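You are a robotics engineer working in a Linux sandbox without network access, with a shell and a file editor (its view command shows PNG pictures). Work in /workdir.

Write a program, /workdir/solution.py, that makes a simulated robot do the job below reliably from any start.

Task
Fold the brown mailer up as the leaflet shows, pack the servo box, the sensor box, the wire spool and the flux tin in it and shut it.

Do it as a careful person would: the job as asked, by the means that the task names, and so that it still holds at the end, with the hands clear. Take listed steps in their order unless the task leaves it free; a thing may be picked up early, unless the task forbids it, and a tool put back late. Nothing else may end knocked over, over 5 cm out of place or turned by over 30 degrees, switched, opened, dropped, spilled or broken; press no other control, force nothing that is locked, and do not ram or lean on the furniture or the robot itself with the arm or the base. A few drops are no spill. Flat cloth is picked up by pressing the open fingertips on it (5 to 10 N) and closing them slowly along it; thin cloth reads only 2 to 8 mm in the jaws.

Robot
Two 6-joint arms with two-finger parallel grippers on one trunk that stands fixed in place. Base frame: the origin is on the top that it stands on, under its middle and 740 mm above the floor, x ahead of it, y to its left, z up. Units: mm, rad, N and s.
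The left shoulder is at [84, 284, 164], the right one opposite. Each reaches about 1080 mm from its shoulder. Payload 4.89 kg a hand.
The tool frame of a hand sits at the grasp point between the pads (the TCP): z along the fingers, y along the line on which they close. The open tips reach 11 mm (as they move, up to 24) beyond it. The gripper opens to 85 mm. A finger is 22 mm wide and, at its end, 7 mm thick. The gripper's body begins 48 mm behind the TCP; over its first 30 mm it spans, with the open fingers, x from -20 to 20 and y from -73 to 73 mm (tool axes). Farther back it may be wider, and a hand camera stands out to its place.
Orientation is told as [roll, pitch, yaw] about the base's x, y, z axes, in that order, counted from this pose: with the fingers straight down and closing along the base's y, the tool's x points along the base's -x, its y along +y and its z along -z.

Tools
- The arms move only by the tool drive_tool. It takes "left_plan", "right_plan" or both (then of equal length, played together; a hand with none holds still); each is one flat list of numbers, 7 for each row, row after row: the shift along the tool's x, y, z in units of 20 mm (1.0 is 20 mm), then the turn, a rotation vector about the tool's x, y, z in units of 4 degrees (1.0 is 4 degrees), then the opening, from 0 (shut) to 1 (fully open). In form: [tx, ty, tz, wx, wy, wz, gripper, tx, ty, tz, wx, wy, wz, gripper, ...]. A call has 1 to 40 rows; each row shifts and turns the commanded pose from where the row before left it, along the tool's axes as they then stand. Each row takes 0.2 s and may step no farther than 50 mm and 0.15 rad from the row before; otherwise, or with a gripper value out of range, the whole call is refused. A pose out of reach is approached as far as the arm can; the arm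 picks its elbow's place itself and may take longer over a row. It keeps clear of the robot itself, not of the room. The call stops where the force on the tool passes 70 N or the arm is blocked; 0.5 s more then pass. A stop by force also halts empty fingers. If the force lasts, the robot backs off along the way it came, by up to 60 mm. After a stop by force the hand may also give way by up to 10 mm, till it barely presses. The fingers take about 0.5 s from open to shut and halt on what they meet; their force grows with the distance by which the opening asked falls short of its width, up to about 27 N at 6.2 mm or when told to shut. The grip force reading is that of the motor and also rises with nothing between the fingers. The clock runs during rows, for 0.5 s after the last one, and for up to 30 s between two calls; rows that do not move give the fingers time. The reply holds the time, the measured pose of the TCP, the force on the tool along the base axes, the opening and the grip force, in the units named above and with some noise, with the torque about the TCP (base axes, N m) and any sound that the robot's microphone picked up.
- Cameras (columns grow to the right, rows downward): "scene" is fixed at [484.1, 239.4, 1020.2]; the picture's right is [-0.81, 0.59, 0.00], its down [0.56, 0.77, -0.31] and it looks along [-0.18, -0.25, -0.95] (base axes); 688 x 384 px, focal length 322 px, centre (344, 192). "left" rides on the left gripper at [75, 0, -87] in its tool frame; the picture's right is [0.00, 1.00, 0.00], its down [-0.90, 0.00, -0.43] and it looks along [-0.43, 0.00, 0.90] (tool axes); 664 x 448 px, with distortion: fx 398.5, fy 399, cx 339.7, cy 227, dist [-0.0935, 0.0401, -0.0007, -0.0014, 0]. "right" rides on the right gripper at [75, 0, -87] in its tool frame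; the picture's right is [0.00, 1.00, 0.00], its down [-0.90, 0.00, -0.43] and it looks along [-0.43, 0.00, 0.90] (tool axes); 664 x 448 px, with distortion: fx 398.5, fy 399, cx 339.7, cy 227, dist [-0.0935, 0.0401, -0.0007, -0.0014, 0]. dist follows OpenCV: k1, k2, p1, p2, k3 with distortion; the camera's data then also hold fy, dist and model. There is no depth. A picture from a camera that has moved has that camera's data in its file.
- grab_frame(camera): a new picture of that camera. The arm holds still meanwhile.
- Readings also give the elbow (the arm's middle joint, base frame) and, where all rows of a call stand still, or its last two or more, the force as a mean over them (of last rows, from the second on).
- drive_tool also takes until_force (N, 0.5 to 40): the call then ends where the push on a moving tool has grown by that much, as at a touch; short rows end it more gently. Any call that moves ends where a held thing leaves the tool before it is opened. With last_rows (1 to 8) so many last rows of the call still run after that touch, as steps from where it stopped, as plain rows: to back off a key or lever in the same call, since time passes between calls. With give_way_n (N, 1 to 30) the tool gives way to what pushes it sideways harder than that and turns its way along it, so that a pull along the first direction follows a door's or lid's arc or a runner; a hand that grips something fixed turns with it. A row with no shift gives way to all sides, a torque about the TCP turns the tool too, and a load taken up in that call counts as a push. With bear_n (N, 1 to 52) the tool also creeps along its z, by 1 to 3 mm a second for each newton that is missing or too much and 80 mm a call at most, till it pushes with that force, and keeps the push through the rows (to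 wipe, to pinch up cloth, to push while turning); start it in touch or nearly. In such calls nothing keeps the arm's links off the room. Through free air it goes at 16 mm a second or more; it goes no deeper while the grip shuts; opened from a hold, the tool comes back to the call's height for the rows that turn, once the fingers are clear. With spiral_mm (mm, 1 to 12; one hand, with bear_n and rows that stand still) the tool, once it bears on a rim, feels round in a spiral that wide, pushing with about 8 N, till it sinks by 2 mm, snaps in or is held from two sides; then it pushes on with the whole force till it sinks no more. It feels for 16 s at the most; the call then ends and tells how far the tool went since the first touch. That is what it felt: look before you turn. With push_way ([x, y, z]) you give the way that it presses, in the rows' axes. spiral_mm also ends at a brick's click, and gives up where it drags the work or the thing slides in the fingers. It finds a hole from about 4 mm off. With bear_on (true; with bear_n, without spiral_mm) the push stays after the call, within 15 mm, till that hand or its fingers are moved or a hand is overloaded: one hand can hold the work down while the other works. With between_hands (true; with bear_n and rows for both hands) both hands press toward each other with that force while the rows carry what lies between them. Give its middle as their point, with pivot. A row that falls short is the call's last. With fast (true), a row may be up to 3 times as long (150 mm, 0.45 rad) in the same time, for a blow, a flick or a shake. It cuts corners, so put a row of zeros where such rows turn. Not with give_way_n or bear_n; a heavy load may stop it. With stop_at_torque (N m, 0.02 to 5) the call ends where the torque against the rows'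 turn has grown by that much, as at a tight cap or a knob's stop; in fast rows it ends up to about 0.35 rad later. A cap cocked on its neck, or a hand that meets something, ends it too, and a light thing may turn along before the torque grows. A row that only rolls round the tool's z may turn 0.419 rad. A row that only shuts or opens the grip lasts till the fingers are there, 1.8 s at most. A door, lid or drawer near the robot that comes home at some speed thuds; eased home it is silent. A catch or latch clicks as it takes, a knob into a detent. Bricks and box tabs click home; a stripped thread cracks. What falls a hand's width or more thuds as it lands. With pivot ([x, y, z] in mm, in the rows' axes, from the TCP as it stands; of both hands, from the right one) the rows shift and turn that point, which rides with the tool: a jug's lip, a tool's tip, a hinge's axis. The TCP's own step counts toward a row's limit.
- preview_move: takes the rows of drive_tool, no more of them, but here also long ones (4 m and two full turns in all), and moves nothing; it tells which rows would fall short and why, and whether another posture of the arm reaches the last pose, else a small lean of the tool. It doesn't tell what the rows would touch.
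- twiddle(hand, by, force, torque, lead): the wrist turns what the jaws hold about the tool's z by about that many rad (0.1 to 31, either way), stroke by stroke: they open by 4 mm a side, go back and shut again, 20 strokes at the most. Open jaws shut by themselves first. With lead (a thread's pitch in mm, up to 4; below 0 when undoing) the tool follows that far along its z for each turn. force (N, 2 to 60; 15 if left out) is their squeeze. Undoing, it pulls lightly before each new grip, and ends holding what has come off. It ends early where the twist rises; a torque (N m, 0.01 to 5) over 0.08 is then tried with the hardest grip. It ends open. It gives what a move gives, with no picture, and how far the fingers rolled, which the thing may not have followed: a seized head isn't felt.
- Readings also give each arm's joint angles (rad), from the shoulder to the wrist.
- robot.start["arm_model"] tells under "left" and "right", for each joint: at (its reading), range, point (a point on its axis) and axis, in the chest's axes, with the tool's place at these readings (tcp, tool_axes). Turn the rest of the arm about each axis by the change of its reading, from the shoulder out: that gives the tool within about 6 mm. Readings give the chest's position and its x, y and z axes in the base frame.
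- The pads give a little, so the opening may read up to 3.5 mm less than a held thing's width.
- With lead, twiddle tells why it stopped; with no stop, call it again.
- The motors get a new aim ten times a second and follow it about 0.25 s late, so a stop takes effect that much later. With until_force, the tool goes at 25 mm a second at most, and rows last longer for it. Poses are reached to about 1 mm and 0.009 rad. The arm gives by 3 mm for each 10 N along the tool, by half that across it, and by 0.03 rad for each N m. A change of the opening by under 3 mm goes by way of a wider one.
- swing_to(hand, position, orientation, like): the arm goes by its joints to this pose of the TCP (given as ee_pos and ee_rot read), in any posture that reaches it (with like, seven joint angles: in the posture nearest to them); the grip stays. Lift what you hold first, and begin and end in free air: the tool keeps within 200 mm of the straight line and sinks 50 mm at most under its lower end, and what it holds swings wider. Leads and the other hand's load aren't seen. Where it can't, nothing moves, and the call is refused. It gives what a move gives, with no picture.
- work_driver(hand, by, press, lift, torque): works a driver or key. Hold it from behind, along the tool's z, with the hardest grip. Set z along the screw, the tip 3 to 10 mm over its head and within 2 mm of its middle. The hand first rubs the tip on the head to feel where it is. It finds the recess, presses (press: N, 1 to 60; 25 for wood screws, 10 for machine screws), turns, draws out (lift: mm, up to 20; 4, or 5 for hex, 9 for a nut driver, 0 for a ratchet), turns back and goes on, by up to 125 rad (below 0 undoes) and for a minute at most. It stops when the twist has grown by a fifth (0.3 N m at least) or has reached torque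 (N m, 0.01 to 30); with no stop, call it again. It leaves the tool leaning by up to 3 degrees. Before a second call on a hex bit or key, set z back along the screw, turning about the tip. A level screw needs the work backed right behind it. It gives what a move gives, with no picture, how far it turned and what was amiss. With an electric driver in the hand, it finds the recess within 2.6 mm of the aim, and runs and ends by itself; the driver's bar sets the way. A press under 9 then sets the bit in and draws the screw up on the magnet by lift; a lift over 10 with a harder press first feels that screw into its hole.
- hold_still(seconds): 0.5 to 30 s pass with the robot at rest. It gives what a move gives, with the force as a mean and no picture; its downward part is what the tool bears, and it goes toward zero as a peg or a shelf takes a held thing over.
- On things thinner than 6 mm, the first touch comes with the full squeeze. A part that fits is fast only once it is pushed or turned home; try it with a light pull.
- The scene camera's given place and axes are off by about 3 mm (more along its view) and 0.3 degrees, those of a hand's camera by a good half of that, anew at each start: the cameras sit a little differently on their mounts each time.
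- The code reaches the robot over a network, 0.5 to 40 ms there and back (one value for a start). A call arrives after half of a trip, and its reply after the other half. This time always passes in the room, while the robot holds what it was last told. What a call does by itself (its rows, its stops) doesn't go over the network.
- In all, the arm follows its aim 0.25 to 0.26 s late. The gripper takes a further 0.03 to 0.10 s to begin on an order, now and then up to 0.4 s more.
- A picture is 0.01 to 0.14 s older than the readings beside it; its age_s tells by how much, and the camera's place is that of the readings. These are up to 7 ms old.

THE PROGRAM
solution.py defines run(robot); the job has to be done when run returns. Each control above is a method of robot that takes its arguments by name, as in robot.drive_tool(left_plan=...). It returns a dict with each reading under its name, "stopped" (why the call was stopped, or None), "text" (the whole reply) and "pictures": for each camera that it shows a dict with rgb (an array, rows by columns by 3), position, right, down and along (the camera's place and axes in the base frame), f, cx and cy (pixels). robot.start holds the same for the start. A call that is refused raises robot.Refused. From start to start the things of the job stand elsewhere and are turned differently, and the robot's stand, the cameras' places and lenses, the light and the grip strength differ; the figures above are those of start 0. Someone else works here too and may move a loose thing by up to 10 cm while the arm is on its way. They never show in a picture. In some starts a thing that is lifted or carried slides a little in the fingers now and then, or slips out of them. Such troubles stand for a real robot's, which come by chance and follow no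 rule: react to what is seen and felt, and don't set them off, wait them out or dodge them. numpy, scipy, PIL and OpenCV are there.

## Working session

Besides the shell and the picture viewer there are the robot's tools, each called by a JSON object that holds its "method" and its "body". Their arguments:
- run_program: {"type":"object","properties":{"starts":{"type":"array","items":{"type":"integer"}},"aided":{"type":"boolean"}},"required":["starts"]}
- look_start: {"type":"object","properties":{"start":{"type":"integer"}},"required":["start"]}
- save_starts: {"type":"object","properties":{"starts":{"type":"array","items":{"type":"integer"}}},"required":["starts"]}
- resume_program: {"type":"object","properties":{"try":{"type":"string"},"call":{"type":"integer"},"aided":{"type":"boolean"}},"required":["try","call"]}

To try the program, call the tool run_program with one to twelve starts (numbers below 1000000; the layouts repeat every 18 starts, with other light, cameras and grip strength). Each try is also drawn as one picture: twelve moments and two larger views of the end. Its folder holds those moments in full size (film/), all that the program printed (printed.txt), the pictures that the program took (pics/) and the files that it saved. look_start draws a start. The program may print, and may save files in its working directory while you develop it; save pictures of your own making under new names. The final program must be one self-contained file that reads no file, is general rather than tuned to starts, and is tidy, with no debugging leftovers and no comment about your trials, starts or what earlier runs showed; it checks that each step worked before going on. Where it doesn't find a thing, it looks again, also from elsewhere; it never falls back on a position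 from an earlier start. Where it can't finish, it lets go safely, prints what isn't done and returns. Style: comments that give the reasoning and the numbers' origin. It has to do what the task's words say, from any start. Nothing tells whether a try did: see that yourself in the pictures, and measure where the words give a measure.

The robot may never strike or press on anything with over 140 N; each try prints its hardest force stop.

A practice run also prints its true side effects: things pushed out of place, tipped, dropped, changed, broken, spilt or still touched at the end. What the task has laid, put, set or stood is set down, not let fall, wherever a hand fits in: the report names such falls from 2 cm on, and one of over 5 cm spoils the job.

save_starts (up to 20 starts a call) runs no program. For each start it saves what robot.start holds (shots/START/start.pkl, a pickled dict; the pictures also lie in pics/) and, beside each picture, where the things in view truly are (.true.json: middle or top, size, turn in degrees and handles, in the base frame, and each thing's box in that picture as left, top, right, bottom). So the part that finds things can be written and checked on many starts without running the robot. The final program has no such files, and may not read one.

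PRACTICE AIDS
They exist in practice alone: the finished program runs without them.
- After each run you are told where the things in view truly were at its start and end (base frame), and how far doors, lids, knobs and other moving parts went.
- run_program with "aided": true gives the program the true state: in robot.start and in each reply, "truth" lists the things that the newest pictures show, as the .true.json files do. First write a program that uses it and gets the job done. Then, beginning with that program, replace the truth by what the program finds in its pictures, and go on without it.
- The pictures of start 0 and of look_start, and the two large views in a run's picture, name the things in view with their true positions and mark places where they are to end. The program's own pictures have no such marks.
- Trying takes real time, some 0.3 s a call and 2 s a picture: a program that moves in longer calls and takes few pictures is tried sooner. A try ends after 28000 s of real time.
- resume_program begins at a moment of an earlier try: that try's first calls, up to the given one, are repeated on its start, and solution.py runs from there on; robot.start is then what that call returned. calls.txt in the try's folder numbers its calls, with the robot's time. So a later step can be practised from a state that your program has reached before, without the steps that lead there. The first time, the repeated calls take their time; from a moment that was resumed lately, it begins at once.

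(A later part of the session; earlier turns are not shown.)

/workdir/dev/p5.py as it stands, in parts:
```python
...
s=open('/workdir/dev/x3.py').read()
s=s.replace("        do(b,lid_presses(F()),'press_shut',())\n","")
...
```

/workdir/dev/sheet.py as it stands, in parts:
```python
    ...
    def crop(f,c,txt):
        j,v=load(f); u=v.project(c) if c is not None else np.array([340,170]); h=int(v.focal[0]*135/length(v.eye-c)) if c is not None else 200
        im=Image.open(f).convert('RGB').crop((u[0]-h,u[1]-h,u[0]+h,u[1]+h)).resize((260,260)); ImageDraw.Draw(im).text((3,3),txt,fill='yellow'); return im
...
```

View /workdir/runs/064_start125/film.png

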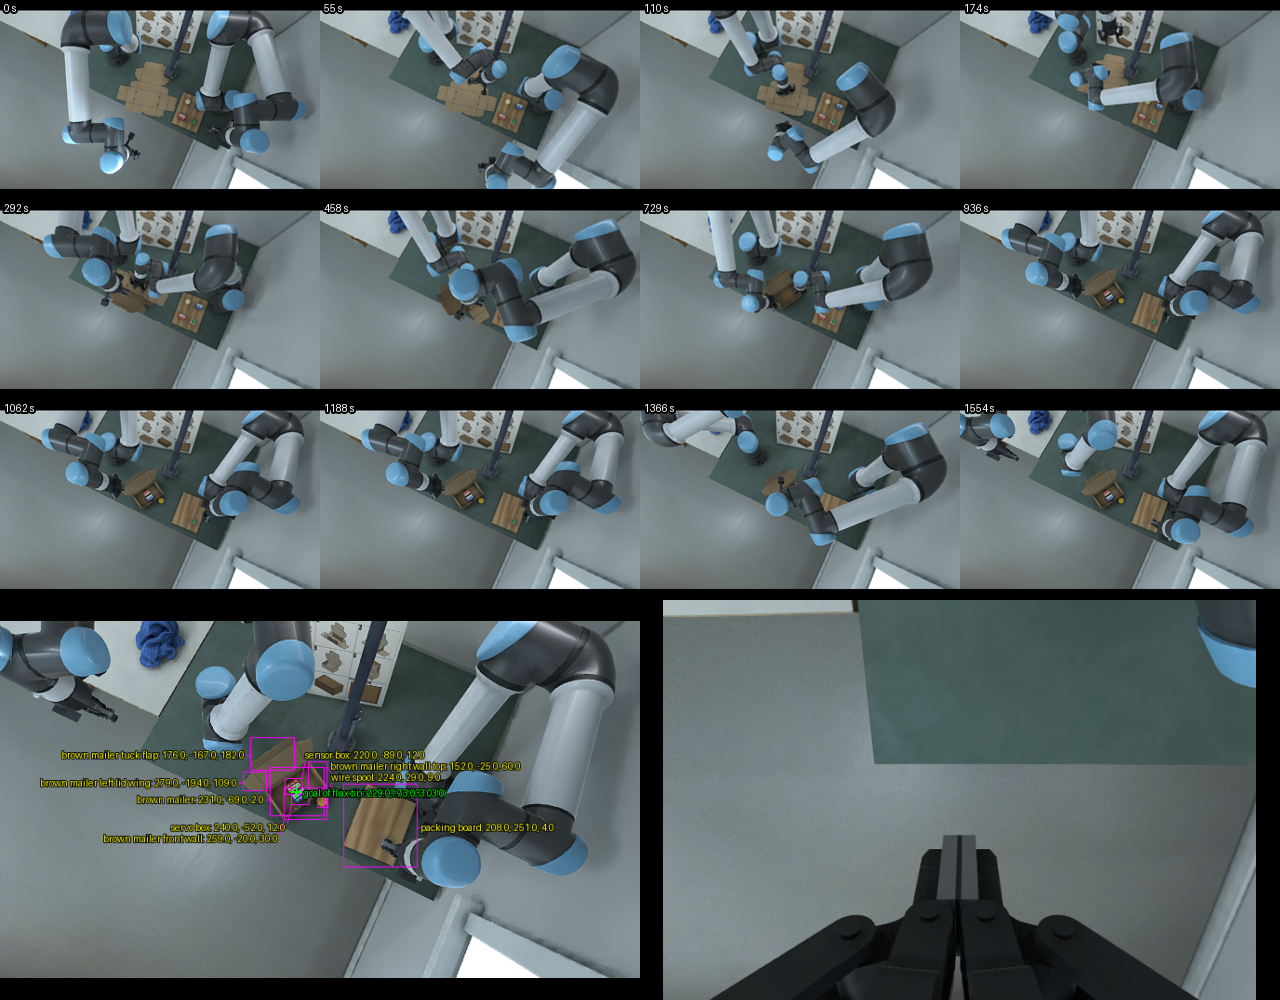

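```bash
cd /workdir && python3 - <<'E'
from PIL import Image
fs=['467_right','477_right','481_right','492_right','494_left','498_right']
S=Image.new('RGB',(1500,676))
for i,f in enumerate(fs): S.paste(Image.open('runs/064_start125/pics/%s.png'%f).resize((500,338)),(500*(i%3),338*(i//3)))
S.save('/tmp/s.png')
E
grep -l "left the tool\|not in the fingers" runs/*/log.txt runs/*/printed.txt 2>/dev/null | tr '\n' ' '; echo; for f in $(grep -l "left the tool\|not in the fingers" runs/0[56]*/log.txt); do echo $f; grep -B4 "\] (.*\(left the tool\|not in the fingers\)" ${f%log.txt}rows.txt | grep "^ #" | sed 's/F \[[^]]*\]//; s/H \[[^]]*\]//' | cut -c1-60 ; done 2>/dev/null | head -120
```

```text
runs/033_start2/log.txt runs/034_start2/log.txt runs/035_start2/log.txt runs/039_start2/log.txt runs/040_start2/log.txt runs/041_start2/log.txt runs/045_start36/log.txt runs/048_start41/log.txt runs/048_start47/log.txt runs/054_start57/log.txt runs/055_start82/log.txt runs/055_start86/log.txt runs/057_start77/log.txt runs/058_start99/log.txt runs/062_start121/log.txt runs/062_start148/log.txt runs/063_start110/log.txt runs/063_start123/log.txt runs/063_start139/log.txt runs/008_start7/printed.txt runs/009_start2/printed.txt runs/011_start9/printed.txt runs/017_start2/printed.txt runs/033_start2/printed.txt runs/059_start108/printed.txt runs/059_start109/printed.txt runs/059_start122/printed.txt runs/064_start115/printed.txt runs/064_start117/printed.txt runs/064_start120/printed.txt runs/064_start125/printed.txt 
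runs/054_start57/log.txt
 #376 l t769 [-114.   241.8   65.9]  w72.3   [0.4 0. ] -1   
 #377 l t771 [-113.4  241.9   32.9]  w72.3   [0.4 0. ] -1   
 #378 l t772 [-113.4  241.9   32.8]  w0.0   [0.4 0. ] -1   
runs/055_start82/log.txt
 #400 r t867 [ 247.3 -200.6   66.7]  w72.3   [0.4 2.2] 0   
 #401 r t869 [ 247.3 -201.9   32.2]  w72.3   [0.4 2.2] 0   
 #402 r t870 [ 247.3 -201.9   32.2]  w0.0   [0.4 2.2] 0   
runs/055_start86/log.txt
 #572 r t1203 [ 285.8 -205.1   70. ]  w59.5   [0.2 2. ] -1  
 #573 r t1205 [ 286.2 -205.6   35. ]  w59.5   [0.2 2. ] -1  
 #574 r t1207 [ 286.1 -205.6   35. ]  w0.0   [0.2 2. ] -1   
runs/057_start77/log.txt
 #466 r t966 [ 142.3 -470.6   69.1]  w70.1   [-2.1 -0.2] -0 
 #467 r t968 [ 142.4 -469.6   32.1]  w70.1   [-2.1 -0.2] -0 
 #468 r t970 [ 142.4 -469.6   32.1]  w0.1   [-2.1 -0.2] -0  
runs/058_start99/log.txt
 #409 r t843 [  83.4 -282.1   68.1]  w72.4   [-1.6  1. ] 1  
 #410 r t846 [  82.8 -281.8   33.2]  w72.4   [-1.6  1. ] 1  
 #411 r t847 [  82.9 -281.8   33.2]  w0.0   [-1.6  1. ] 1   
runs/062_start121/log.txt
 #439 r t915 [355.8  49.8  67.2]  w59.5   [-1.6 -1.8] -0   
 #440 r t917 [356.1  49.8  32.4]  w59.5   [-1.6 -1.8] -0   
 #441 r t919 [356.1  49.8  32.4]  w0.1   [-1.6 -1.8] -0   
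runs/062_start148/log.txt
 #521 r t1101 [-299.    71.    67.4]  w72.1   [-2.   0.5] 0 
 #522 r t1103 [-299.2   69.6   32.3]  w72.1   [-2.   0.5] 0 
 #523 r t1105 [-299.2   69.6   32.3]  w0.1   [-2.   0.5] 0  
runs/063_start110/log.txt
 #407 r t846 [ 168.5 -182.1   33.8]  w57.9   [0.3 0.8] -1   
 #408 r t847 [ 168.5 -182.1   34. ]  w38.0   [0.3 0.8] -1   
 #409 r t848 [ 168.1 -183.    44.3]  w38.0   [0.3 0.8] -1   
 #410 r t850 [ 168.5 -183.3  104.1]  w0.0   [0.3 0.8] -1  st
runs/063_start123/log.txt
 #437 r t937 [   8.  -375.9   69.1]  w70.5   [ 0.4 -0.9] -0 
 #438 r t939 [   6.2 -375.5   33.3]  w70.5   [ 0.4 -0.9] -0 
 #439 r t941 [   6.3 -376.    33.2]  w0.0   [ 0.4 -0.9] -0  
runs/063_start139/log.txt
 #388 r t857 [343.6  44.9  68.1]  w70.1   [-0.6  1.6] -0   
 #389 r t859 [344.5  44.3  34. ]  w70.1   [-0.6  1.6] -0   
 #390 r t861 [344.5  44.3  33.9]  w0.0   [-0.6  1.6] -0   
```

View /tmp/s.png

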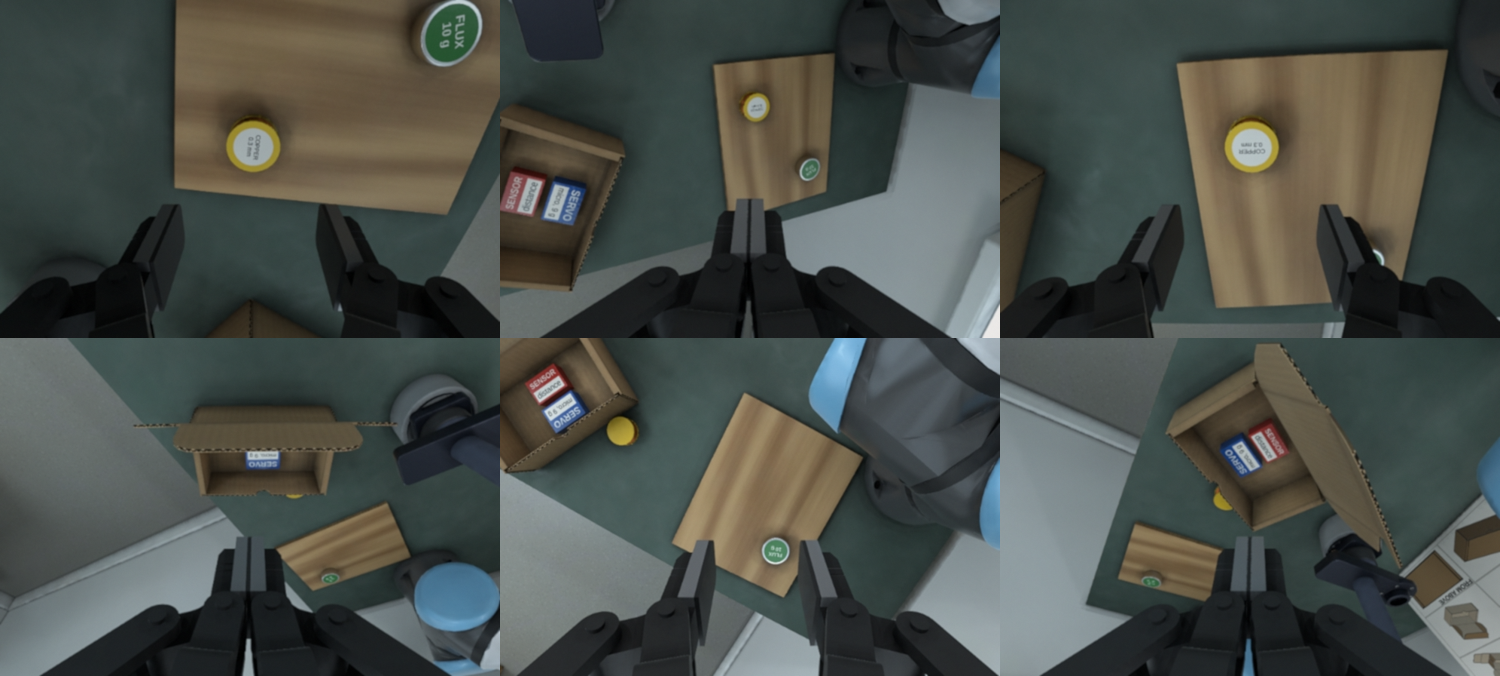

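```bash
cd /workdir && grep -h "\] (.*\(left the tool\|not in the fingers\)" runs/04[3-9]*/log.txt | cut -c1-150; grep -H "thud" runs/0[456]*/rows.txt | sed 's/F \[[^]]*\]//; s/H \[[^]]*\]//' | cut -c1-230; dev/rows.sh 063_start110 402 438 | cut -c1-200; grep -n "GRIP_HEIGHT" src/*.py | head -3; grep -n "def stowings" -A28 src/60_moves.py; grep -h slide_in runs/06[23]*/log.txt runs/05[78]*/log.txt | awk '{print $4}' | sort -n | uniq -c | tr '\n' ';'
```

```text
[401 t933] (the wire spool is not in the fingers)
[427 t915] (the right arm was stopped: stopped in row 3 (right hand): the held thing left the tool; the commanded pose is now the measured one)
[437 t939] (the wire spool is not in the fingers)
[465 t1009] (the right arm was stopped: stopped in row 3 (right hand): the held thing left the tool; the commanded pose is now the measured one)
[498 t1071] (the right arm was stopped: stopped in row 11 (right hand): the held thing left the tool; the commanded pose is now the measured one)
[577 t1208] (the flux tin is not in the fingers)
runs/043_start11/rows.txt: #596 l t1321 [-760.6 -312.7  118.7]  w0.0   [0. 0.] 0   ['heard: thud']
runs/051_start64/rows.txt: #133 r t226 [-0.6 -0.7 17.5]  w54.2 back=-1 lid=-1 tuck=20 w+=1  [-11.9 -48.5] -12 65  ['heard: thud']
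runs/051_start64/rows.txt: #142 r t239 [-0.3  0.8 32.2]  w54.2   [110.3  62.1] -20 20  ['heard: thud']
 #402 l t837 [-140.3 -152.4  222.4] F [-0.3 -0.4  0.5] w57.4  H [ 0.4 -0.1 -0.1] [0.3 0.8] -1   
 #403 l t838 [-176.2 -194.   285.8] F [ 0.1  0.4 -0.2] w57.1  H [ 0.  -0.6  0.1] [0.3 0.8] -1   
 #404 r t842 [ 168.  -182.   132.5] F [ 0.5 -0.3 -0.2] w57.9  H [ 0.4 -0.2 -0.6] [0.3 0.8] -1   
[405 t842]     things 405 right wire [-0.9 -0.8  0.   0. ]
 #406 r t844 [ 168.9 -184.    69.1] F [-0.5 -0.6 -0.5] w57.9  H [-1.2 -0.2  0.3] [0.3 0.8] -1   
 #407 r t846 [ 168.5 -182.1   33.8] F [-0.5 -0.4  0.2] w57.9  H [ 0.  -0.4  0.2] [0.3 0.8] -1   
 #408 r t847 [ 168.5 -182.1   34. ] F [-0.  -0.   0.2] w38.0  H [-0.7 -0.2 -0.3] [0.3 0.8] -1   
 #409 r t848 [ 168.1 -183.    44.3] F [ 0.1 -0.6 -0.3] w38.0  H [ 0.1 -0.6 -0.8] [0.3 0.8] -1   
 #410 r t850 [ 168.5 -183.3  104.1] F [ 0.1 -0.4  0. ] w0.0  H [-0.4  0.6 -0.1] [0.3 0.8] -1  stopped in row 3 (right hand): the held thing left the tool; the commanded pose is now the measured one 
[410 t850] (the right arm was stopped: stopped in row 3 (right hand): the held thing left the tool; the commanded pose is now the measured one)
[410 t850] (INJECT in set_down)
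[410 t850] (the wire spool is not in the fingers)
 #411 r t855 [-129.3  240.9  431. ] F [-0.8 -0.4  0. ] w0.0  H [-1.2 -0.2  0.2] [0.3 0.8] -1   
 #412 l t859 [  66.4 -285.   428.9] F [ 0.4  0.3 -0.6] w57.1  H [ 0.7 -1.  -0.2] [0.3 0.8] -1   
 #413 r t863 [-34.8 118.5 321.9] F [ 0.2 -0.1 -0.1] w0.0  H [ 0.1 -0.4 -0.2] [0.3 0.8] -1   
[414 t863]     look err [-0.7  1.9  0.9]  
 #415 l t867 [  48.3 -253.6  308.4] F [-0.2  0.2 -0.2] w57.1  H [ 0.1 -0.4  0.8] [ 0.7 -1.9] -1   
[416 t867]     things 416 left wire [1.  0.4 0.  0. ] flux [ 0.2  0.2  0.  -0.5]
[416 t867]   slide left clamp [261.  -13.  159.9] [ 289.  -181.   294.9] 10
 #417 r t872 [111.9 192.3 583.4] F [-0.   0.1  0.4] w0.0  H [ 0.  -0.3  0. ] [ 0.7 -1.9] -1   
 #418 l t876 [-28.1 -55.7 152.2] F [-0.2  0.1 -0.3] w26.5  H [-1.2 -0.5  0.4] [ 0.7 -1.9] -1   
[419 t876]     glance m0.99 s0.01 moved [ 3.1  2.4 -0.2] err [-2.7 -1.5  0.7]  
 #421 l t878 [-27.5 -56.9  67.5] F [ 0.3 -1.4  0.1] w26.5  H [0.2 0.5 0.1] [2.8 1.5] -1   
 #422 l t880 [-27.6 -56.3  52.8] F [-0.1  0.2 -0.2] w26.5  H [-0.3  0.1  0. ] [2.8 1.5] -1   
 #423 l t881 [-27.6 -56.4  52.7] F [-0.  -0.   0.1] w2.6  H [-0.1 -0.1 -0.3] [2.2 0.2] 0   
 #424 l t886 [-21.9 171.2  52.6] F [-0.   0.1  1.6] w2.6  H [ 0.3  0.6 -0.5] [-82.7 152.2] 135   
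 #425 l t887 [-21.8 171.1  52.6] F [ 0.1 -0.7  1.9] w2.6  H [ 0.8 -0.2 -0.4] [-82.7 152.2] 135   
 #426 l t888 [-28.9 -56.6  51.8] F [-0.  -0.1  0.5] w26.1  H [ 0.4 -1.2 -0.6] [ 0.9 -0.4] 0   
 #427 l t890 [-28.  -57.1  66.5] F [0.5 0.4 0.4] w26.1  H [ 0.2 -0.8 -0.2] [ 0.9 -0.4] 0   
 #428 l t891 [-28.5 -56.4 150.1] F [ 0.4 -0.7  0.1] w26.1  H [-0.5  0.   0. ] [ 0.9 -0.4] 0   
 #429 l t894 [-133.9  178.3  292.8] F [ 0.4 -0.4 -0.1] w26.1  H [ 0.2 -0.4  0.8] [ 0.9 -0.4] 0   
 #430 l t895 [-134.6  262.1  428.9] F [ 0.1 -0.6  0.1] w26.1  H [ 0.5  0.1 -1. ] [ 0.9 -0.4] 0   
 #431 r t900 [-415.8   69.5  135.8] F [-0.4 -0.1 -0.6] w57.4  H [-0.  -0.3 -0.1] [ 0.9 -0.4] 0   
[432 t900]     things 432 right wire [-0.5 -0.3  0.   0. ]
 #433 r t901 [-415.3   66.9   70. ] F [-1.   0.   0.6] w57.4  H [ 0.1  0.5 -0.6] [ 0.9 -0.4] 0   
 #434 r t903 [-414.8   67.    35.6] F [0.4 0.5 1. ] w57.4  H [-0.4  0.7 -0.4] [ 0.9 -0.4] 0   
 #435 r t905 [-414.9   67.    35.9] F [0.1 0.2 0.1] w37.9  H [-0.6  0.4  0.3] [ 0.9 -0.4] 0   
 #436 r t906 [-415.2   67.9   45.6] F [-0.1 -0.  -1. ] w37.9  H [ 0.1  0.4 -0.4] [ 0.9 -0.4] 0   
 #437 r t907 [-414.9   67.6  106.4] F [-0.1  0.4 -1.5] w37.9  H [-0.2 -0.  -1. ] [ 0.9 -0.4] 0   
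 #438 r t910 [-50.9   0.7 140. ] F [ 0.7 -0.5 -1.2] w37.9  H [ 0.9 -0.3  0.2] [ 0.9 -0.4] 0   
[438 t910] (INJECT in stow)
src/58_things.py:43:        tips = np.r_[self.place[:2], self.foot + GRIP_HEIGHT + TIP[0] * abs(R[2, 0])]
src/58_things.py:98:        feet = p + (tip_reach(self.width) + GRIP_HEIGHT) * R[:, 2] + np.outer(slides, R[:, 0])
src/60_moves.py:5:GRIP_HEIGHT = 5.0  # of the fingertips above the foot of a thing that they pick up
465:def stowings(folds, thing):
466-    """Ways to lower a thing, held GRIP_HEIGHT above its foot, to its spot on the floor. Where the lid stands too
467-    close, the hand leans a little to the front; fingers that close from front and back then need more room there."""
468-    moves = []
469-    for camera, lean in itertools.product((0, 180) if thing.round else (90, -90), (0, 4) if thing.round else (0, 4, 8)):
470-        R = turn(EX, lean) @ tool_axes(camera)
471-        foot = np.array([*thing.spot, CARD + thing.size[1] / 2 * np.sin(np.radians(lean))]) + 0.8 * lean * thing.round * EY
472-        key = foot - (GRIP_HEIGHT + tip_reach(thing.width)) * R[:, 2], R, folds
473-        moves.append(Move([backed_off(key, by * EZ) for by in (110, 70, 8, 0)], thing.width + 7, cost=lean / 3, snug=10.0))
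474-    return moves
475-
476-
477-def tilted(p, R, s):
478-    """A pose that rides along as the mailer is tipped by 8 degrees to lift one side flap off the table."""
479-    edge, tip = np.array([-s * SIDE_X, 0, 0]), turn(-s * EY, 8)
480-    return edge + (p - edge) @ tip.T, tip @ R
481-
482-
483-LEEWAY = 6.0  # card gives way by this much without harm
484-
485-
486-def passable(slack):
487-    """Which moves keep their due gap from the card. If none does, those that come nearest have to serve."""
488-    return slack > (0 if slack.max() > 0 else max(slack.max() - 1.5, -LEEWAY))
489-
490-
491-def usable(holds, stages, leaning=()):
492-    """The card slack of holds that come in before some stages, stay through them and leave after them."""
493-    p, R = np.array([h.p for h in holds]), np.array([h.R for h in holds])
      1 -3.0;      1 -2.5;      4 -2.0;     11 -1.5;      4 -1.0;     11 -0.5;     14 0.0;     10 0.5;     13 1.0;      9 1.5;      7 2.0;      5 2.5;      1 3.0;      1 4.5;
```

```bash
cd /workdir && cat src/52_view.py | head -75; python3 - <<'E'
from PIL import Image
S=Image.new('RGB',(1200,400))
S.paste(Image.open('runs/064_start125/pics/467_right.png').crop((530,0,660,130)).resize((400,400)),(0,0))
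S.paste(Image.open('runs/064_start125/pics/492_right.png').crop((410,290,470,350)).resize((400,400)),(400,0))
S.paste(Image.open('runs/064_start125/pics/494_left.png').crop((120,80,200,160)).resize((400,400)),(800,0))
S.save('/tmp/s.png')
E
```

```text
# ---------------------------------------------------------------------------- pictures
MAST_BALLS = np.vstack([MAST_FOOT, [(*(POLE_START + t * POLE_WAY), POLE_RADIUS) for t in np.arange(0, 1100, 22.0)]])


def ramp(values, low, high):
    return np.clip((values - low) / (high - low), 0, 1)


def hidden(eye, rays, balls, radii):
    """Which unit rays from an eye meet one of the balls. Those round the eye itself are left out."""
    offsets = balls - eye
    far = length(offsets) > radii + 14
    return (rays @ offsets[far].T > np.sqrt(_dot(offsets, offsets) - np.minimum(radii, length(offsets)) ** 2 + 1e-6)[far]).any(-1)


class View:
    """A picture without its lens's distortion and its colour cast, sorted by colour.

    Colours are told by two logarithmic ratios, which do not change with brightness. Against the robot's own
    grey parts, green over red and blue over green read about (0.16, -0.04) on the table and
    (-0.15, -0.22) on card; the packing board is a little richer than card. What the grey parts have read
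    in this camera's pictures is gathered in casts."""

    def __init__(self, picture, balls, radii, camera, casts):
        self.camera, self.eye = camera, np.array(picture["position"], float)
        self.axes = np.array([picture[name] for name in ("right", "down", "along")], float)
        self.focal = np.array([picture["f"], picture.get("fy", picture["f"])], float)
        self.centre = np.array([picture["cx"], picture["cy"]]) - 0.5
        rgb = np.ascontiguousarray(picture["rgb"][..., :3])
        if "dist" in picture:
            lens = np.array([[self.focal[0], 0, self.centre[0]], [0, self.focal[1], self.centre[1]], [0, 0, 1]])
            rgb = cv2.undistort(rgb, lens, np.array(picture["dist"], float))
        self.size = rgb.shape[1::-1]
        balls, radii = np.vstack([balls, MAST_BALLS[:, :3]]), np.r_[radii, MAST_BALLS[:, 3]]
        rays = self.rays(4)
        self.free = 1 - self.enlarged(hidden(self.eye, rays, balls, radii + 4))
        self.free[[0, 1, -2, -1]], self.free[:, [0, 1, -2, -1]] = 0, 0
        logs = np.log(cv2.GaussianBlur(rgb.astype(np.float32), (0, 0), 0.8) + 4)
        ratios = np.diff(logs, axis=2)
        grey = self.enlarged(hidden(self.eye, rays, balls[:-len(MAST_BALLS)], 0.55 * radii[:-len(MAST_BALLS)])) > 0.5
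        if grey.sum() > 300 and self.eye[2] > 230:  # lower down, the fingers mirror the colour of what lies under them
            casts.append(np.median(ratios[grey], 0))
        self.ratios = ratios - (np.median(casts, 0) if casts else 0)
        self.light = logs.mean(2) - 4
        a, b = self.ratios[..., 0], self.ratios[..., 1]
        warmth, off_hue = -0.56 * a - 0.83 * b, np.abs(0.83 * a - 0.56 * b)
        self.brown = ramp(warmth, 0.07, 0.19) * ramp(off_hue - 0.25 * warmth, 0.14, 0.06) * ramp(warmth, 0.85, 0.7)
        self.green = ramp(a, 0.05, 0.11) * ramp(b - 0.5 * a, 0.04, -0.02)
        # Cut edges show their flutes, so they stand out from the card behind them by contrast.
        mean, square = [cv2.GaussianBlur(self.light ** power, (0, 0), np.clip(1.1 * self.focal[0] / self.eye[2], 1.2, 3))
                        for power in (1, 2)]
        self.contrast = np.sqrt(np.abs(square - mean ** 2))

    def corrected(self, offset):
        """This view with its camera shifted (mm) and turned (degrees), both in its own axes."""
        view = copy.copy(self)
        view.eye, view.axes = self.eye + offset[:3] @ self.axes, self.axes @ turn(offset[3:] @ self.axes, 1).T
        return view

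    def rays(self, step):
        """Unit rays through the middles of blocks of pixels."""
        columns, rows = [(np.arange(n // step) + 0.5) * n / (n // step) - 0.5 for n in self.size]
        pixels = (np.stack(np.meshgrid(columns, rows), -1) - self.centre) / self.focal
        return unit(pixels @ self.axes[:2] + self.axes[2])

    def enlarged(self, blocks):
        return cv2.resize(blocks.astype(np.float32), self.size)

    def project(self, points):
        local = (points - self.eye) @ self.axes.T
        return local[..., :2] / np.maximum(local[..., 2:], 1e-2) * self.focal + self.centre

    def read_all(self, images, points):
        """The values of some images where these points appear, 0 outside of them."""
```

View /tmp/s.png

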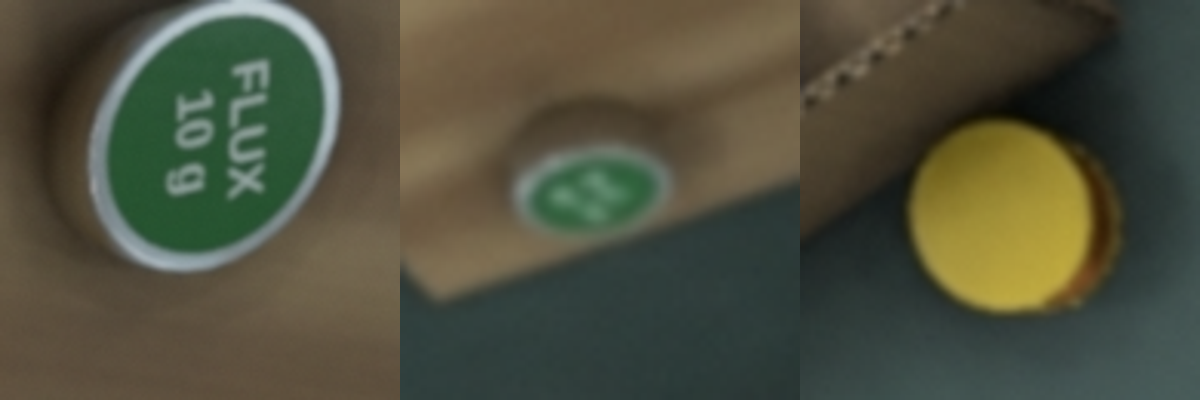

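```bash
cd /workdir && wc -l src/*.py solution.py && cat src/58_things.py && cat src/72_look.py
```

```text
    85 src/10_math.py
   145 src/20_arm.py
   178 src/30_mailer.py
   192 src/40_plan.py
   117 src/50_robot.py
    98 src/52_view.py
   150 src/54_room.py
   326 src/56_fit.py
   109 src/58_things.py
   642 src/60_moves.py
    99 src/65_places.py
   115 src/70_bench.py
   279 src/72_look.py
   450 src/74_work.py
   292 src/80_job.py
  3280 solution.py
  6557 total

# ---------------------------------------------------------------------------- the things to pack
def ring(radius, z, count=20):
    return np.array([radius * heading(angle) + z * EZ for angle in np.arange(count) * 360 / count])


def frame(half_x, half_y, z):
    corners = np.array(rectangle(-half_x, half_x, -half_y, half_y))
    points = np.linspace(corners, np.roll(corners, -1, 0), 12)[1:-1].reshape(-1, 2)
    return np.column_stack([points, np.full(len(points), z)])


class Thing:
    """A small box or a round thing, known by its colour: a hue and a least saturation in the plane of a
    View's two ratios. Its marks are rings of points that have to show that colour, or must not."""

    def __init__(self, name, size, hue, saturation, spot, rings=()):
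        self.name, self.size, self.hue, self.saturation, self.spot = name, np.array(size, float), hue, saturation, spot
        self.round, self.width, self.height = bool(rings), size[0], size[2]
        self.place, self.foot, self.packed, self.missed_at = None, BOARD_TOP, False, np.full(2, np.inf)
        marks = ([(ring(radius, self.height), sign) for radius, sign in rings]
                 or [(frame(*(self.size[:2] / 2 - 1.5 * sign), self.height), sign) for sign in SIDES])
        self.marks = np.vstack([points for points, _ in marks])
        self.signs = np.concatenate([np.full(len(points), sign) for points, sign in marks])
        nearest_side = (np.abs(self.marks[:, :2]) - self.size[:2] / 2).argmax(1)
        self.outward = np.sign(self.marks) * np.eye(3)[nearest_side] * (not self.round)

    def slab(self):
        outline = ring(self.width / 2, 0, 12)[:, :2] if self.round else centred(self.size)
        return Slab([*self.place[:2], self.foot + self.height / 2], turn(EZ, self.place[2]), outline, self.height / 2)

    def grips(self, leans=(0,)):
        """Ways to grip this thing, as (the camera's heading from the thing's own, lean toward it, width).
        Only an upright grip over a box's length is of use in the mailer."""
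        sides = [(camera, self.width) for camera in (range(0, 360, 20) if self.round else (90, -90))]
        sides += [(camera, self.size[1]) for camera in (0, 180) if any(leans) and not self.round]
        return [(camera, lean, width) for camera, width in sides for lean in leans]

    def gripped(self, camera, lean, width):
        """The tool's pose for a grip. Leaning pads reach past the middle, so that their lowest corners are there."""
        side = self.place[2] + camera
        R = tool_axes(side, lean, side)
        tips = np.r_[self.place[:2], self.foot + GRIP_HEIGHT + TIP[0] * abs(R[2, 0])]
        tips = tips - 0.7 * TIP[0] * np.sign(lean) * heading(side)
        return tips - tip_reach(width) * R[:, 2], R

    def colour(self, view, pixel):
        """Where a view has this thing's colour, with the white label of a box filled in; a pixel is so many mm."""
        a, b = view.ratios[..., 0], view.ratios[..., 1]
        off_hue = np.abs(wrap(np.degrees(np.arctan2(b, a)) - self.hue[0]))
        image = ramp(off_hue, 1.3 * self.hue[1], self.hue[1]) * ramp(np.hypot(a, b), 0.8 * self.saturation, 1.2 * self.saturation)
        image = (image * view.free).astype(np.float32)
        return image if self.round else cv2.morphologyEx(image, cv2.MORPH_CLOSE, np.ones((int(9 / pixel) * 2 + 1,) * 2))

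    def scores(self, view, image, feet, axes):
        """For arrays of poses: the share of the coloured marks that show the colour, less that of the others.
        Where a side of a box faces the camera, the colour ends at its lower edge."""
        points, outward = feet[:, None] + self.marks @ np.swapaxes(axes, 1, 2), self.outward @ np.swapaxes(axes, 1, 2)
        points = points - (_dot(outward, view.eye - points) > 0)[..., None] * self.height * axes[:, None, :, 2]
        values, free = view.read_all([image, view.free], points)
        shares = [(values * free)[..., side].sum(-1) / np.maximum(free[..., side].sum(-1), 0.8 * side.sum())
                  for side in (self.signs > 0, self.signs < 0)]
        return shares[0] - shares[1]

    def sought(self, view, support):
        """The best (score, place, foot) in a view. support gives the height of what lies under a point, or None off the table."""
        def on_plane(pixel, z):
            ray = (pixel - view.centre) / view.focal @ view.axes[:2] + view.axes[2]
            return view.eye + ray * (z - view.eye[2]) / min(ray[2], -0.05)

        pixel = length(on_plane(view.centre, self.height) - view.eye) / view.focal[0]
        image, best = self.colour(view, pixel), (0.0, None, None)
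        _, _, sizes, middles = cv2.connectedComponentsWithStats((image > 0.5).astype(np.uint8))
        blobs = [i for i in np.argsort(-sizes[:, 4]) if i and sizes[i, 4] * pixel ** 2 > 80]
        for middle in middles[blobs[:5]]:
            foot = support(on_plane(middle, self.height + CARD))
            if foot is None:
                continue
            start = on_plane(middle, foot + self.height * (1 if self.round else 0.6))[:2]
            best = max(best, (*self._sharpened(view, image, pixel, start, foot), foot), key=lambda found: found[0])
        return best

    def _sharpened(self, view, image, pixel, start, foot):
        """The best (score, place) near a point, first in a much blurred image and then in a sharper one."""
        def score_of(places):
            return self.scores(view, soft, places * [1, 1, 0] + foot * EZ, placed(places, EZ[None])[1])

        starts = [np.r_[start, yaw] for yaw in ([0] if self.round else range(0, 180, 45))]
        for blur in (3.0, 0.8):
            soft, steps = cv2.GaussianBlur(image, (0, 0), max(blur / pixel, 0.5)), blur * np.array([1, 1, 0 if self.round else 3])
            place, score = max((climb(score_of, start, steps, 2) for start in starts), key=lambda found: found[1])
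            starts = [place]
        return score, place

    def slide_in(self, view, p, R):
        """How far this thing lies off the middle of the fingers that hold it, along the tool's x."""
        image, slides = self.colour(view, 0.3), np.arange(-14, 14.1, 0.5)
        feet = p + (tip_reach(self.width) + GRIP_HEIGHT) * R[:, 2] + np.outer(slides, R[:, 0])
        scores = self.scores(view, cv2.GaussianBlur(image, (0, 0), 3), feet, R[None, :, [1, 0, 2]] * [1, 1, -1])
        return slides[np.argmax(scores - 0.005 * np.abs(slides))]


def things_to_pack():
    """The boxes lie side by side in the middle of the floor and go in first, for the fingers need
    the room at their ends; the round things then stand there, and are held from front and back."""
    return [Thing("servo box", (52, 36, 18), (58, 32), 0.22, (0, -19)),
            Thing("sensor box", (50, 34, 17), (180, 24), 0.42, (0, 24)),
            Thing("wire spool", (38, 38, 18), (-99, 13), 0.55, (-51, 1), [(11.5, -1), (16.3, 1), (21, -1)]),
            Thing("flux tin", (39, 39, 17), (-42, 17), 0.33, (51, 1), [(15.2, 1), (18.2, -1)])]

# ---------------------------------------------------------------------------- looking
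CAMERA_PLACE, CAMERA_AXES = np.array([75.0, 0, -87]), unit([[0, 1, 0], [-0.9, 0, -0.43], [-0.43, 0, 0.9]])
CAMERA_FIELD = np.array([0.78, 0.53])  # tangents of half a picture's width and height
GAZE = unit([-0.23, 0, 0.97])  # the middle of what the fingers leave free of the picture, in tool axes
VIEW_TOOLS = np.array([tool_axes(side, lean, side + aside) for side in range(0, 360, 30)
                       for lean, aside in ((0, 0), (18, 0), (35, 0), (-15, 0), (25, 90), (25, -90))])
LOAD_CORNERS = np.array(list(itertools.product((-26, 26), (-31, 31), (0, 32))))  # round a thing in the fingers, in tool axes
SEEN, HINTED = 0.55, 0.2  # scores of a thing that is plainly seen, and of a trace that is worth a closer look


class Lookout(Bench):
    """Keeps track of the room, the mailer and the things to pack."""

    def __init__(self, robot):
        super().__init__(robot)
        self.mounts, self.casts = {camera: np.zeros(6) for camera in CAMERA_SLOTS}, {camera: [] for camera in CAMERA_SLOTS}
        self.things, self.board = things_to_pack(), None
        self.doubts = 0  # how many glances have led to a second look since the last step

    def view(self, camera, picture=None):
        balls, radii = zip(*[self.arms.balls(hand) for hand in HANDS])
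        view = View(picture or self.arms.picture(camera), np.vstack(balls), np.concatenate(radii), camera, self.casts[camera])
        return view.corrected(self.mounts[camera])

    def of_mailer(self, view):
        """The board and the leaflet's drawings are as brown as the mailer, and the things hide parts of it."""
        hulls = [self.leaflet.corners(), self.board.corners(BOARD_TOP / 2)]
        for thing in self.things:
            if thing.packed:
                thing.place = self.spot_for(thing)
            if thing.place is not None:
                slab = thing.slab().grown(5)
                hulls.append(np.vstack([slab.corners(slab.half), slab.corners(-slab.half)]))
        if self.arms.carrying:
            p, R = self.arms.pose(self.arms.carrying)
            hulls.append(p + LOAD_CORNERS @ R.T)
        return functools.reduce(View.without, hulls, view)

    def telling(self, eye, shown):
        """Narrows a viewpoint's shown() to the points that of_mailer leaves in its picture."""
        return lambda points: shown(points) & ~(self.leaflet.met_by(eye, points) | self.board.met_by(eye, points))

    def spot_for(self, thing):
        return self.mailer.place + self.mailer.axes @ [*thing.spot, 0]

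    def view_from_best(self, target, distances, doubt, hands=HANDS):
        """Take a free hand to a viewpoint, and a picture from there. doubt(hand, eye, axes, shown) is what
        a viewpoint would leave open, where shown(points) tells which of some points it sees."""
        arms, R = self.arms, np.tile(VIEW_TOOLS, (len(distances), 1, 1))
        eyes = target - np.repeat(distances, len(VIEW_TOOLS))[:, None] * (R @ GAZE)
        p, options, rated = eyes - R @ CAMERA_PLACE, [], []
        for hand in hands:
            if not self.holding or self.holding[0] != hand:
                q, reach = inverse_kinematics(hand, p, R)
                some = np.flatnonzero(reach > 0)
                costs = (length((q[some] - arms.joints(hand)) * JOINT_SWEEP) / 600
                         - comfort(self.slack_function(hand, arms.opening[hand])(q[some]) - 5))
                options += [(cost, hand, i, q[i]) for cost, i in zip(costs, some) if np.isfinite(cost)]
        for cost, hand, i, q in sorted(options, key=lambda option: option[0])[:90]:
            if len(rated) > 9 and cost > min(rated)[0]:
                break
            own, other = self.room.arm_slack(hand, q, arms.opening[hand])[1:], arms.balls(OTHER[hand])
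            balls, radii = np.vstack([own[0], other[0], MAST_BALLS[:, :3]]), np.r_[own[1], other[1], MAST_BALLS[:, 3]]
            axes = CAMERA_AXES @ R[i].T

            def shown(points):
                rays = unit(points - eyes[i])
                framed = (np.abs(rays @ axes[:2].T) < (rays @ axes[2])[:, None] * CAMERA_FIELD).all(1)
                return framed & ~hidden(eyes[i], rays, balls, radii + 5)
            rated.append((cost + doubt(hand, eyes[i], axes, shown), hand, i))
        for detours, count in ((False, 10), (True, 3)):
            for _, hand, i in sorted(rated)[:count]:
                path = self.path_to(hand, p[i], R[i], arms.opening[hand], detours=detours)
                if path:
                    arms.follow(hand, path, rest=2)
                    return self.view(hand)
        raise Trouble("no hand gets to where it could look")

    def view_points(self, points, distances, facing=EZ):
        """A view of as many of some points as can be seen past the robot and the mailer, best from the side that they face."""
        screens = standing(self.mailer.slabs()).values()

        def doubt(hand, eye, axes, shown):
            visible = np.all([shown(points)] + [~screen.met_by(eye, points) for screen in screens], axis=0)
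            return 12 * (1 - visible.mean()) + 4 * (1 - unit(eye - points.mean(0)) @ facing)
        return self.view_from_best(points.mean(0), distances, doubt)

    def view_mailer(self, state, information, wanted, contest=None, distances=(300, 380), hands=HANDS, earlier=()):
        """A view from where the standard deviations of a state would come closest to the wanted ones, and a contest be settled.
        One from the same side as an earlier one would only repeat its mistakes."""
        rims = Rims(state)
        weights = 0.3 + np.minimum(length(rims.motions[3:]).T @ (1 / wanted[3:SHAPE]), 1)

        def doubt(hand, eye, axes, shown):
            shown = self.telling(eye, shown)
            visible = shown(rims.points)
            left_open = sigmas(information + rims.promise(hand, eye, axes, visible))
            return (((left_open / wanted) ** 2).sum() + 3 * (1 - visible.mean())
                    + (4 * contest.doubts(eye, shown).sum() if contest else 0)
                    + 3 * sum(ramp(length(eye - view.eye), 160, 40) for view in earlier))
        return self.of_mailer(self.view_from_best(weights @ rims.points / weights.sum(), distances, doubt, hands))

    def find_room(self, views, margin):
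        """Returns whether all was plainly seen. The leaflet and the board are taken so much bigger than they are."""
        table = find_table(views)
        leaflet, leaflet_score = find_leaflet(views, table)
        self.leaflet = leaflet_slab(leaflet)
        views = [view.without(self.leaflet.corners()) for view in views]
        blank, blank_score = find_blank(views, table)
        self.mailer = Mailer(*blank)
        board, board_score = find_board(views, table, self.mailer)
        self.board = Slab([*board[:2], BOARD_TOP / 2], turn(EZ, board[2]), centred(BOARD), BOARD_TOP / 2)
        loaded_board = Slab([*board[:2], 13], self.board.axes, centred(BOARD), 14)
        self.room = Room(table, walls_by(table, leaflet, board), [self.leaflet.grown(margin), loaded_board.grown(margin / 4)],
                         {hand: self.arms.joints(hand)[0] for hand in HANDS})
        return min(leaflet_score, blank_score, board_score) > 0.25

    def survey(self):
        """A first guess at the room from the start's pictures is enough to go and look at its parts."""
        views = [self.view(camera, picture) for camera, picture in self.arms.robot.start["pictures"].items()]
        self.find_room(views, 40)
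        for hand in HANDS:
            with contextlib.suppress(Trouble):
                self.rise_over_leaflet(hand)
        for distances in ((450, 550), (350, 620), (400, 500)):
            for points, facing in ((self.board.corners(), EZ), (self.leaflet.corners(), self.leaflet.axes[:, 2]),
                                   (self.mailer.origin + rim_points(FLAT) @ self.mailer.axes.T, EZ)):
                with contextlib.suppress(Trouble):
                    views.append(self.view_points(np.vstack([points, points.mean(0)]), distances, facing))
            views.append(self.view("scene"))
            if self.find_room(views, 0):
                break
            self.find_room(views, 40)
            views = views[-8:]
        else:
            raise Trouble("the blank, the board or the leaflet was not found")
        self.calibrate()
        for view in views:
            self.note_things(view)

    def calibrate(self):
        """The flat blank, seen from several sides, tells how the hands' cameras sit on their mounts."""
        state, views = state_of(self.mailer), []
        spread, wanted = spreads(30, 0.01, 0.65), spreads(1.0, np.inf, 0.16)
        wanted[CAMERA_SLOTS["scene"]] = np.inf
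        fit = Fit(state, np.diag(spread ** -2.0), spread, 1.0)
        for hand in HANDS:
            with contextlib.suppress(Trouble):
                self.clear_away(OTHER[hand], (self.mailer.origin + np.outer([100, 250, 400], EZ), np.full(3, 170.0)))
            for _ in range(3):
                with contextlib.suppress(Trouble):
                    view = self.view_mailer(state, fit.information, wanted, None, (240, 360), [hand])
                    alone = self.judge([view], [state], {}, spreads(15, 0.01))
                    if alone.match < 0.7:
                        continue
                    # Pictures from before someone moved the blank are of no use any more.
                    views = views * bool(length((alone.state - state)[:3] * [1, 1, 3]) < 14) + [view]
                    state[:3] = alone.state[:3] if len(views) == 1 else state[:3]
                    fit = refined(views, state, state, spread, (8, 6, 4, 2.5, 2, 2))
                    state[:3], self.mailer = fit.state[:3], self.mailer.moved(*fit.state[:3])
        if not views:
            raise Trouble("the blank cannot be made out")
        self.mounts.update({hand: fit.state[CAMERA_SLOTS[hand]] for hand in HANDS})

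    def judge(self, views, guesses, limits, spread):
        fit = fitted(views, guesses, limits, spread)
        if borne_out(views, fit, 0.8):
            return fit
        return refitted(views, views + [self.of_mailer(self.view("scene"))], fit, guesses, limits, spread)

    def adopt(self, state):
        mailer = mailer_of(state)
        flat, fast = dict.fromkeys(lying_flat(mailer.folds), 0.0), dict.fromkeys(held_fast(mailer.folds), 90.0)
        self.mailer = mailer.folded({**flat, **fast})

    def look(self, outcomes=({},), limits=None, place=4.0, keenness=2.0):
        """See what became of the mailer. Outcomes are likely changes of its folds, the likeliest first; limits are the
        ranges of the creases that may have changed, first the one that matters most and should be seen to so many degrees."""
        limits, guesses = limits or {}, [state_of(self.mailer.folded(changes)) for changes in outcomes]
        spread, views = spreads(place, 2.0, special={name: 12 for name in limits}), []
        wanted = spreads(0.9, np.inf, np.inf, {name: 5 if i else keenness for i, name in enumerate(limits)})
        wanted[CAMERA_SLOTS["scene"]] = np.inf
        fit, before = Fit(guesses[0], np.diag(spread ** -2.0), spread, 0.0), self.mailer
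        try:
            for _ in range(3):
                self.adopt(fit.state)
                expected, *rivals = [np.r_[fit.state[:3], state[3:]] for state in guesses + [fit.state]]
                views.append(self.view_mailer(fit.state, fit.information, wanted, Contest(expected, rivals), earlier=views))
                fit = self.judge(views, guesses, limits, spread)
                credible = len(views) > 1 or oddity(fit.state, expected) < 0.5
                if credible and fit.match > 0.75 and (fit.sigma < 2.6 * wanted).all():
                    break
        finally:
            self.mailer = before
        if not pinned_down(fit):
            raise Lost("the mailer cannot be made out")
        self.adopt(fit.state)

    def seek_mailer(self):
        """Look all over the table for a mailer that is not where it should be."""
        views, table = [self.view("scene")], self.room.table
        for y in (-350, 0, 350):
            with contextlib.suppress(Trouble):
                views.append(self.view_points(table.at(0, y) + np.vstack([ring(300, 0, 8), ring(120, 0, 8)]), (500, 600)))
        places = np.array([(*table.at(x, y)[:2], yaw) for x in range(-375, 376, 25) for y in range(-550, 551, 25)
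                           for yaw in range(0, 360, 20)])
        self.adopt(relocated([self.of_mailer(view) for view in views], state_of(self.mailer), places, 10))

    def glance(self, hand):
        """Check and sharpen what is known of the mailer, from where a hand is about to go in. One that does not fit
        is followed up by a proper look. It may just show too little, so after that only a gross misfit counts."""
        view = self.view(hand)
        views = [self.of_mailer(view)]
        fit = fitted(views, [state_of(self.mailer)], {}, spreads(2.2, 2.0))
        if borne_out(views, fit, 0.62):
            self.adopt(fit.state)
        elif self.doubts < (4 if fit.match < 0.35 else 1):
            self.doubts += 1
            raise Surprise("the mailer does not look as it did")
        return view

    def might_be(self, alternatives):
        """Which of some other foldings of the shut box the pictures cannot rule out."""
        box = self.mailer.folded({"lid": 90.0, "tuck": 90.0})
        contest = Contest(state_of(box), [state_of(box.folded(changes)) for changes in alternatives])
        possible = np.ones(len(alternatives), bool)

        def doubt(hand, eye, axes, shown):
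            return 25 * contest.doubts(eye, self.telling(eye, shown))[possible].mean()

        for _ in range(3):
            view = self.view_from_best(box.origin + 75 * EZ, (300, 380), doubt)
            possible &= ~contest.refuted(self.of_mailer(view))
            if not possible.any():
                break
        return possible

    def support(self, point):
        """The height of what a thing at this point would stand on; None off the table."""
        if (np.abs(self.mailer.from_base(point)[:2]) < [SIDE_X, WALL_Y]).all():
            return CARD
        if self.board.distance(point * [1, 1, 0] + EZ) < 3:
            return BOARD_TOP
        return 0.0 if self.room.on_table(point) > 0 else None

    def note_things(self, view, things=None, enough=SEEN):
        """Take over the places of those things that a view shows, and return them. Off the board each is an obstacle."""
        view, found = view.without(self.leaflet.corners()), []
        for thing in things or self.things:
            score, place, foot = thing.sought(view, self.support)
            if score > enough:
                if thing.place is not None:  # a box looks the same when turned by half, a round thing always
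                    place[2] = thing.place[2] + (0 if thing.round else wrap(place[2] - thing.place[2], 180))
                thing.place, thing.foot = place, foot
                found.append(thing)
        self.room.things[2:] = [thing.slab() for thing in self.things if thing.place is not None and not thing.foot]
        return found

    def search(self, thing):
        """Look for a thing: where it was, wherever the scene camera has a trace of it, and then all over the table."""
        def targets():
            if thing.place is not None:
                yield thing.slab().origin, 110
            yield self.board.origin, 150
            yield self.mailer.origin, 120
            if self.note_things(self.view("scene"), [thing], HINTED):
                yield thing.slab().origin, 60
            spots = [self.room.table.at(x, y) for x in (-280, 0, 280) for y in (-450, -150, 150, 450)]
            yield from [(spot, 170) for spot in sorted(spots, key=lambda spot: length(spot - self.board.origin))]

        for middle, radius in targets():
            with contextlib.suppress(Trouble):
                points = middle + np.vstack([ring(radius, 0, 8), ring(radius / 3, 0, 8)])
                view = self.view_points(points, (330, 420))
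                if thing in self.note_things(view, [other for other in self.things if other is thing or not other.packed]):
                    return
        raise Trouble(f"the {thing.name} was not found")
```

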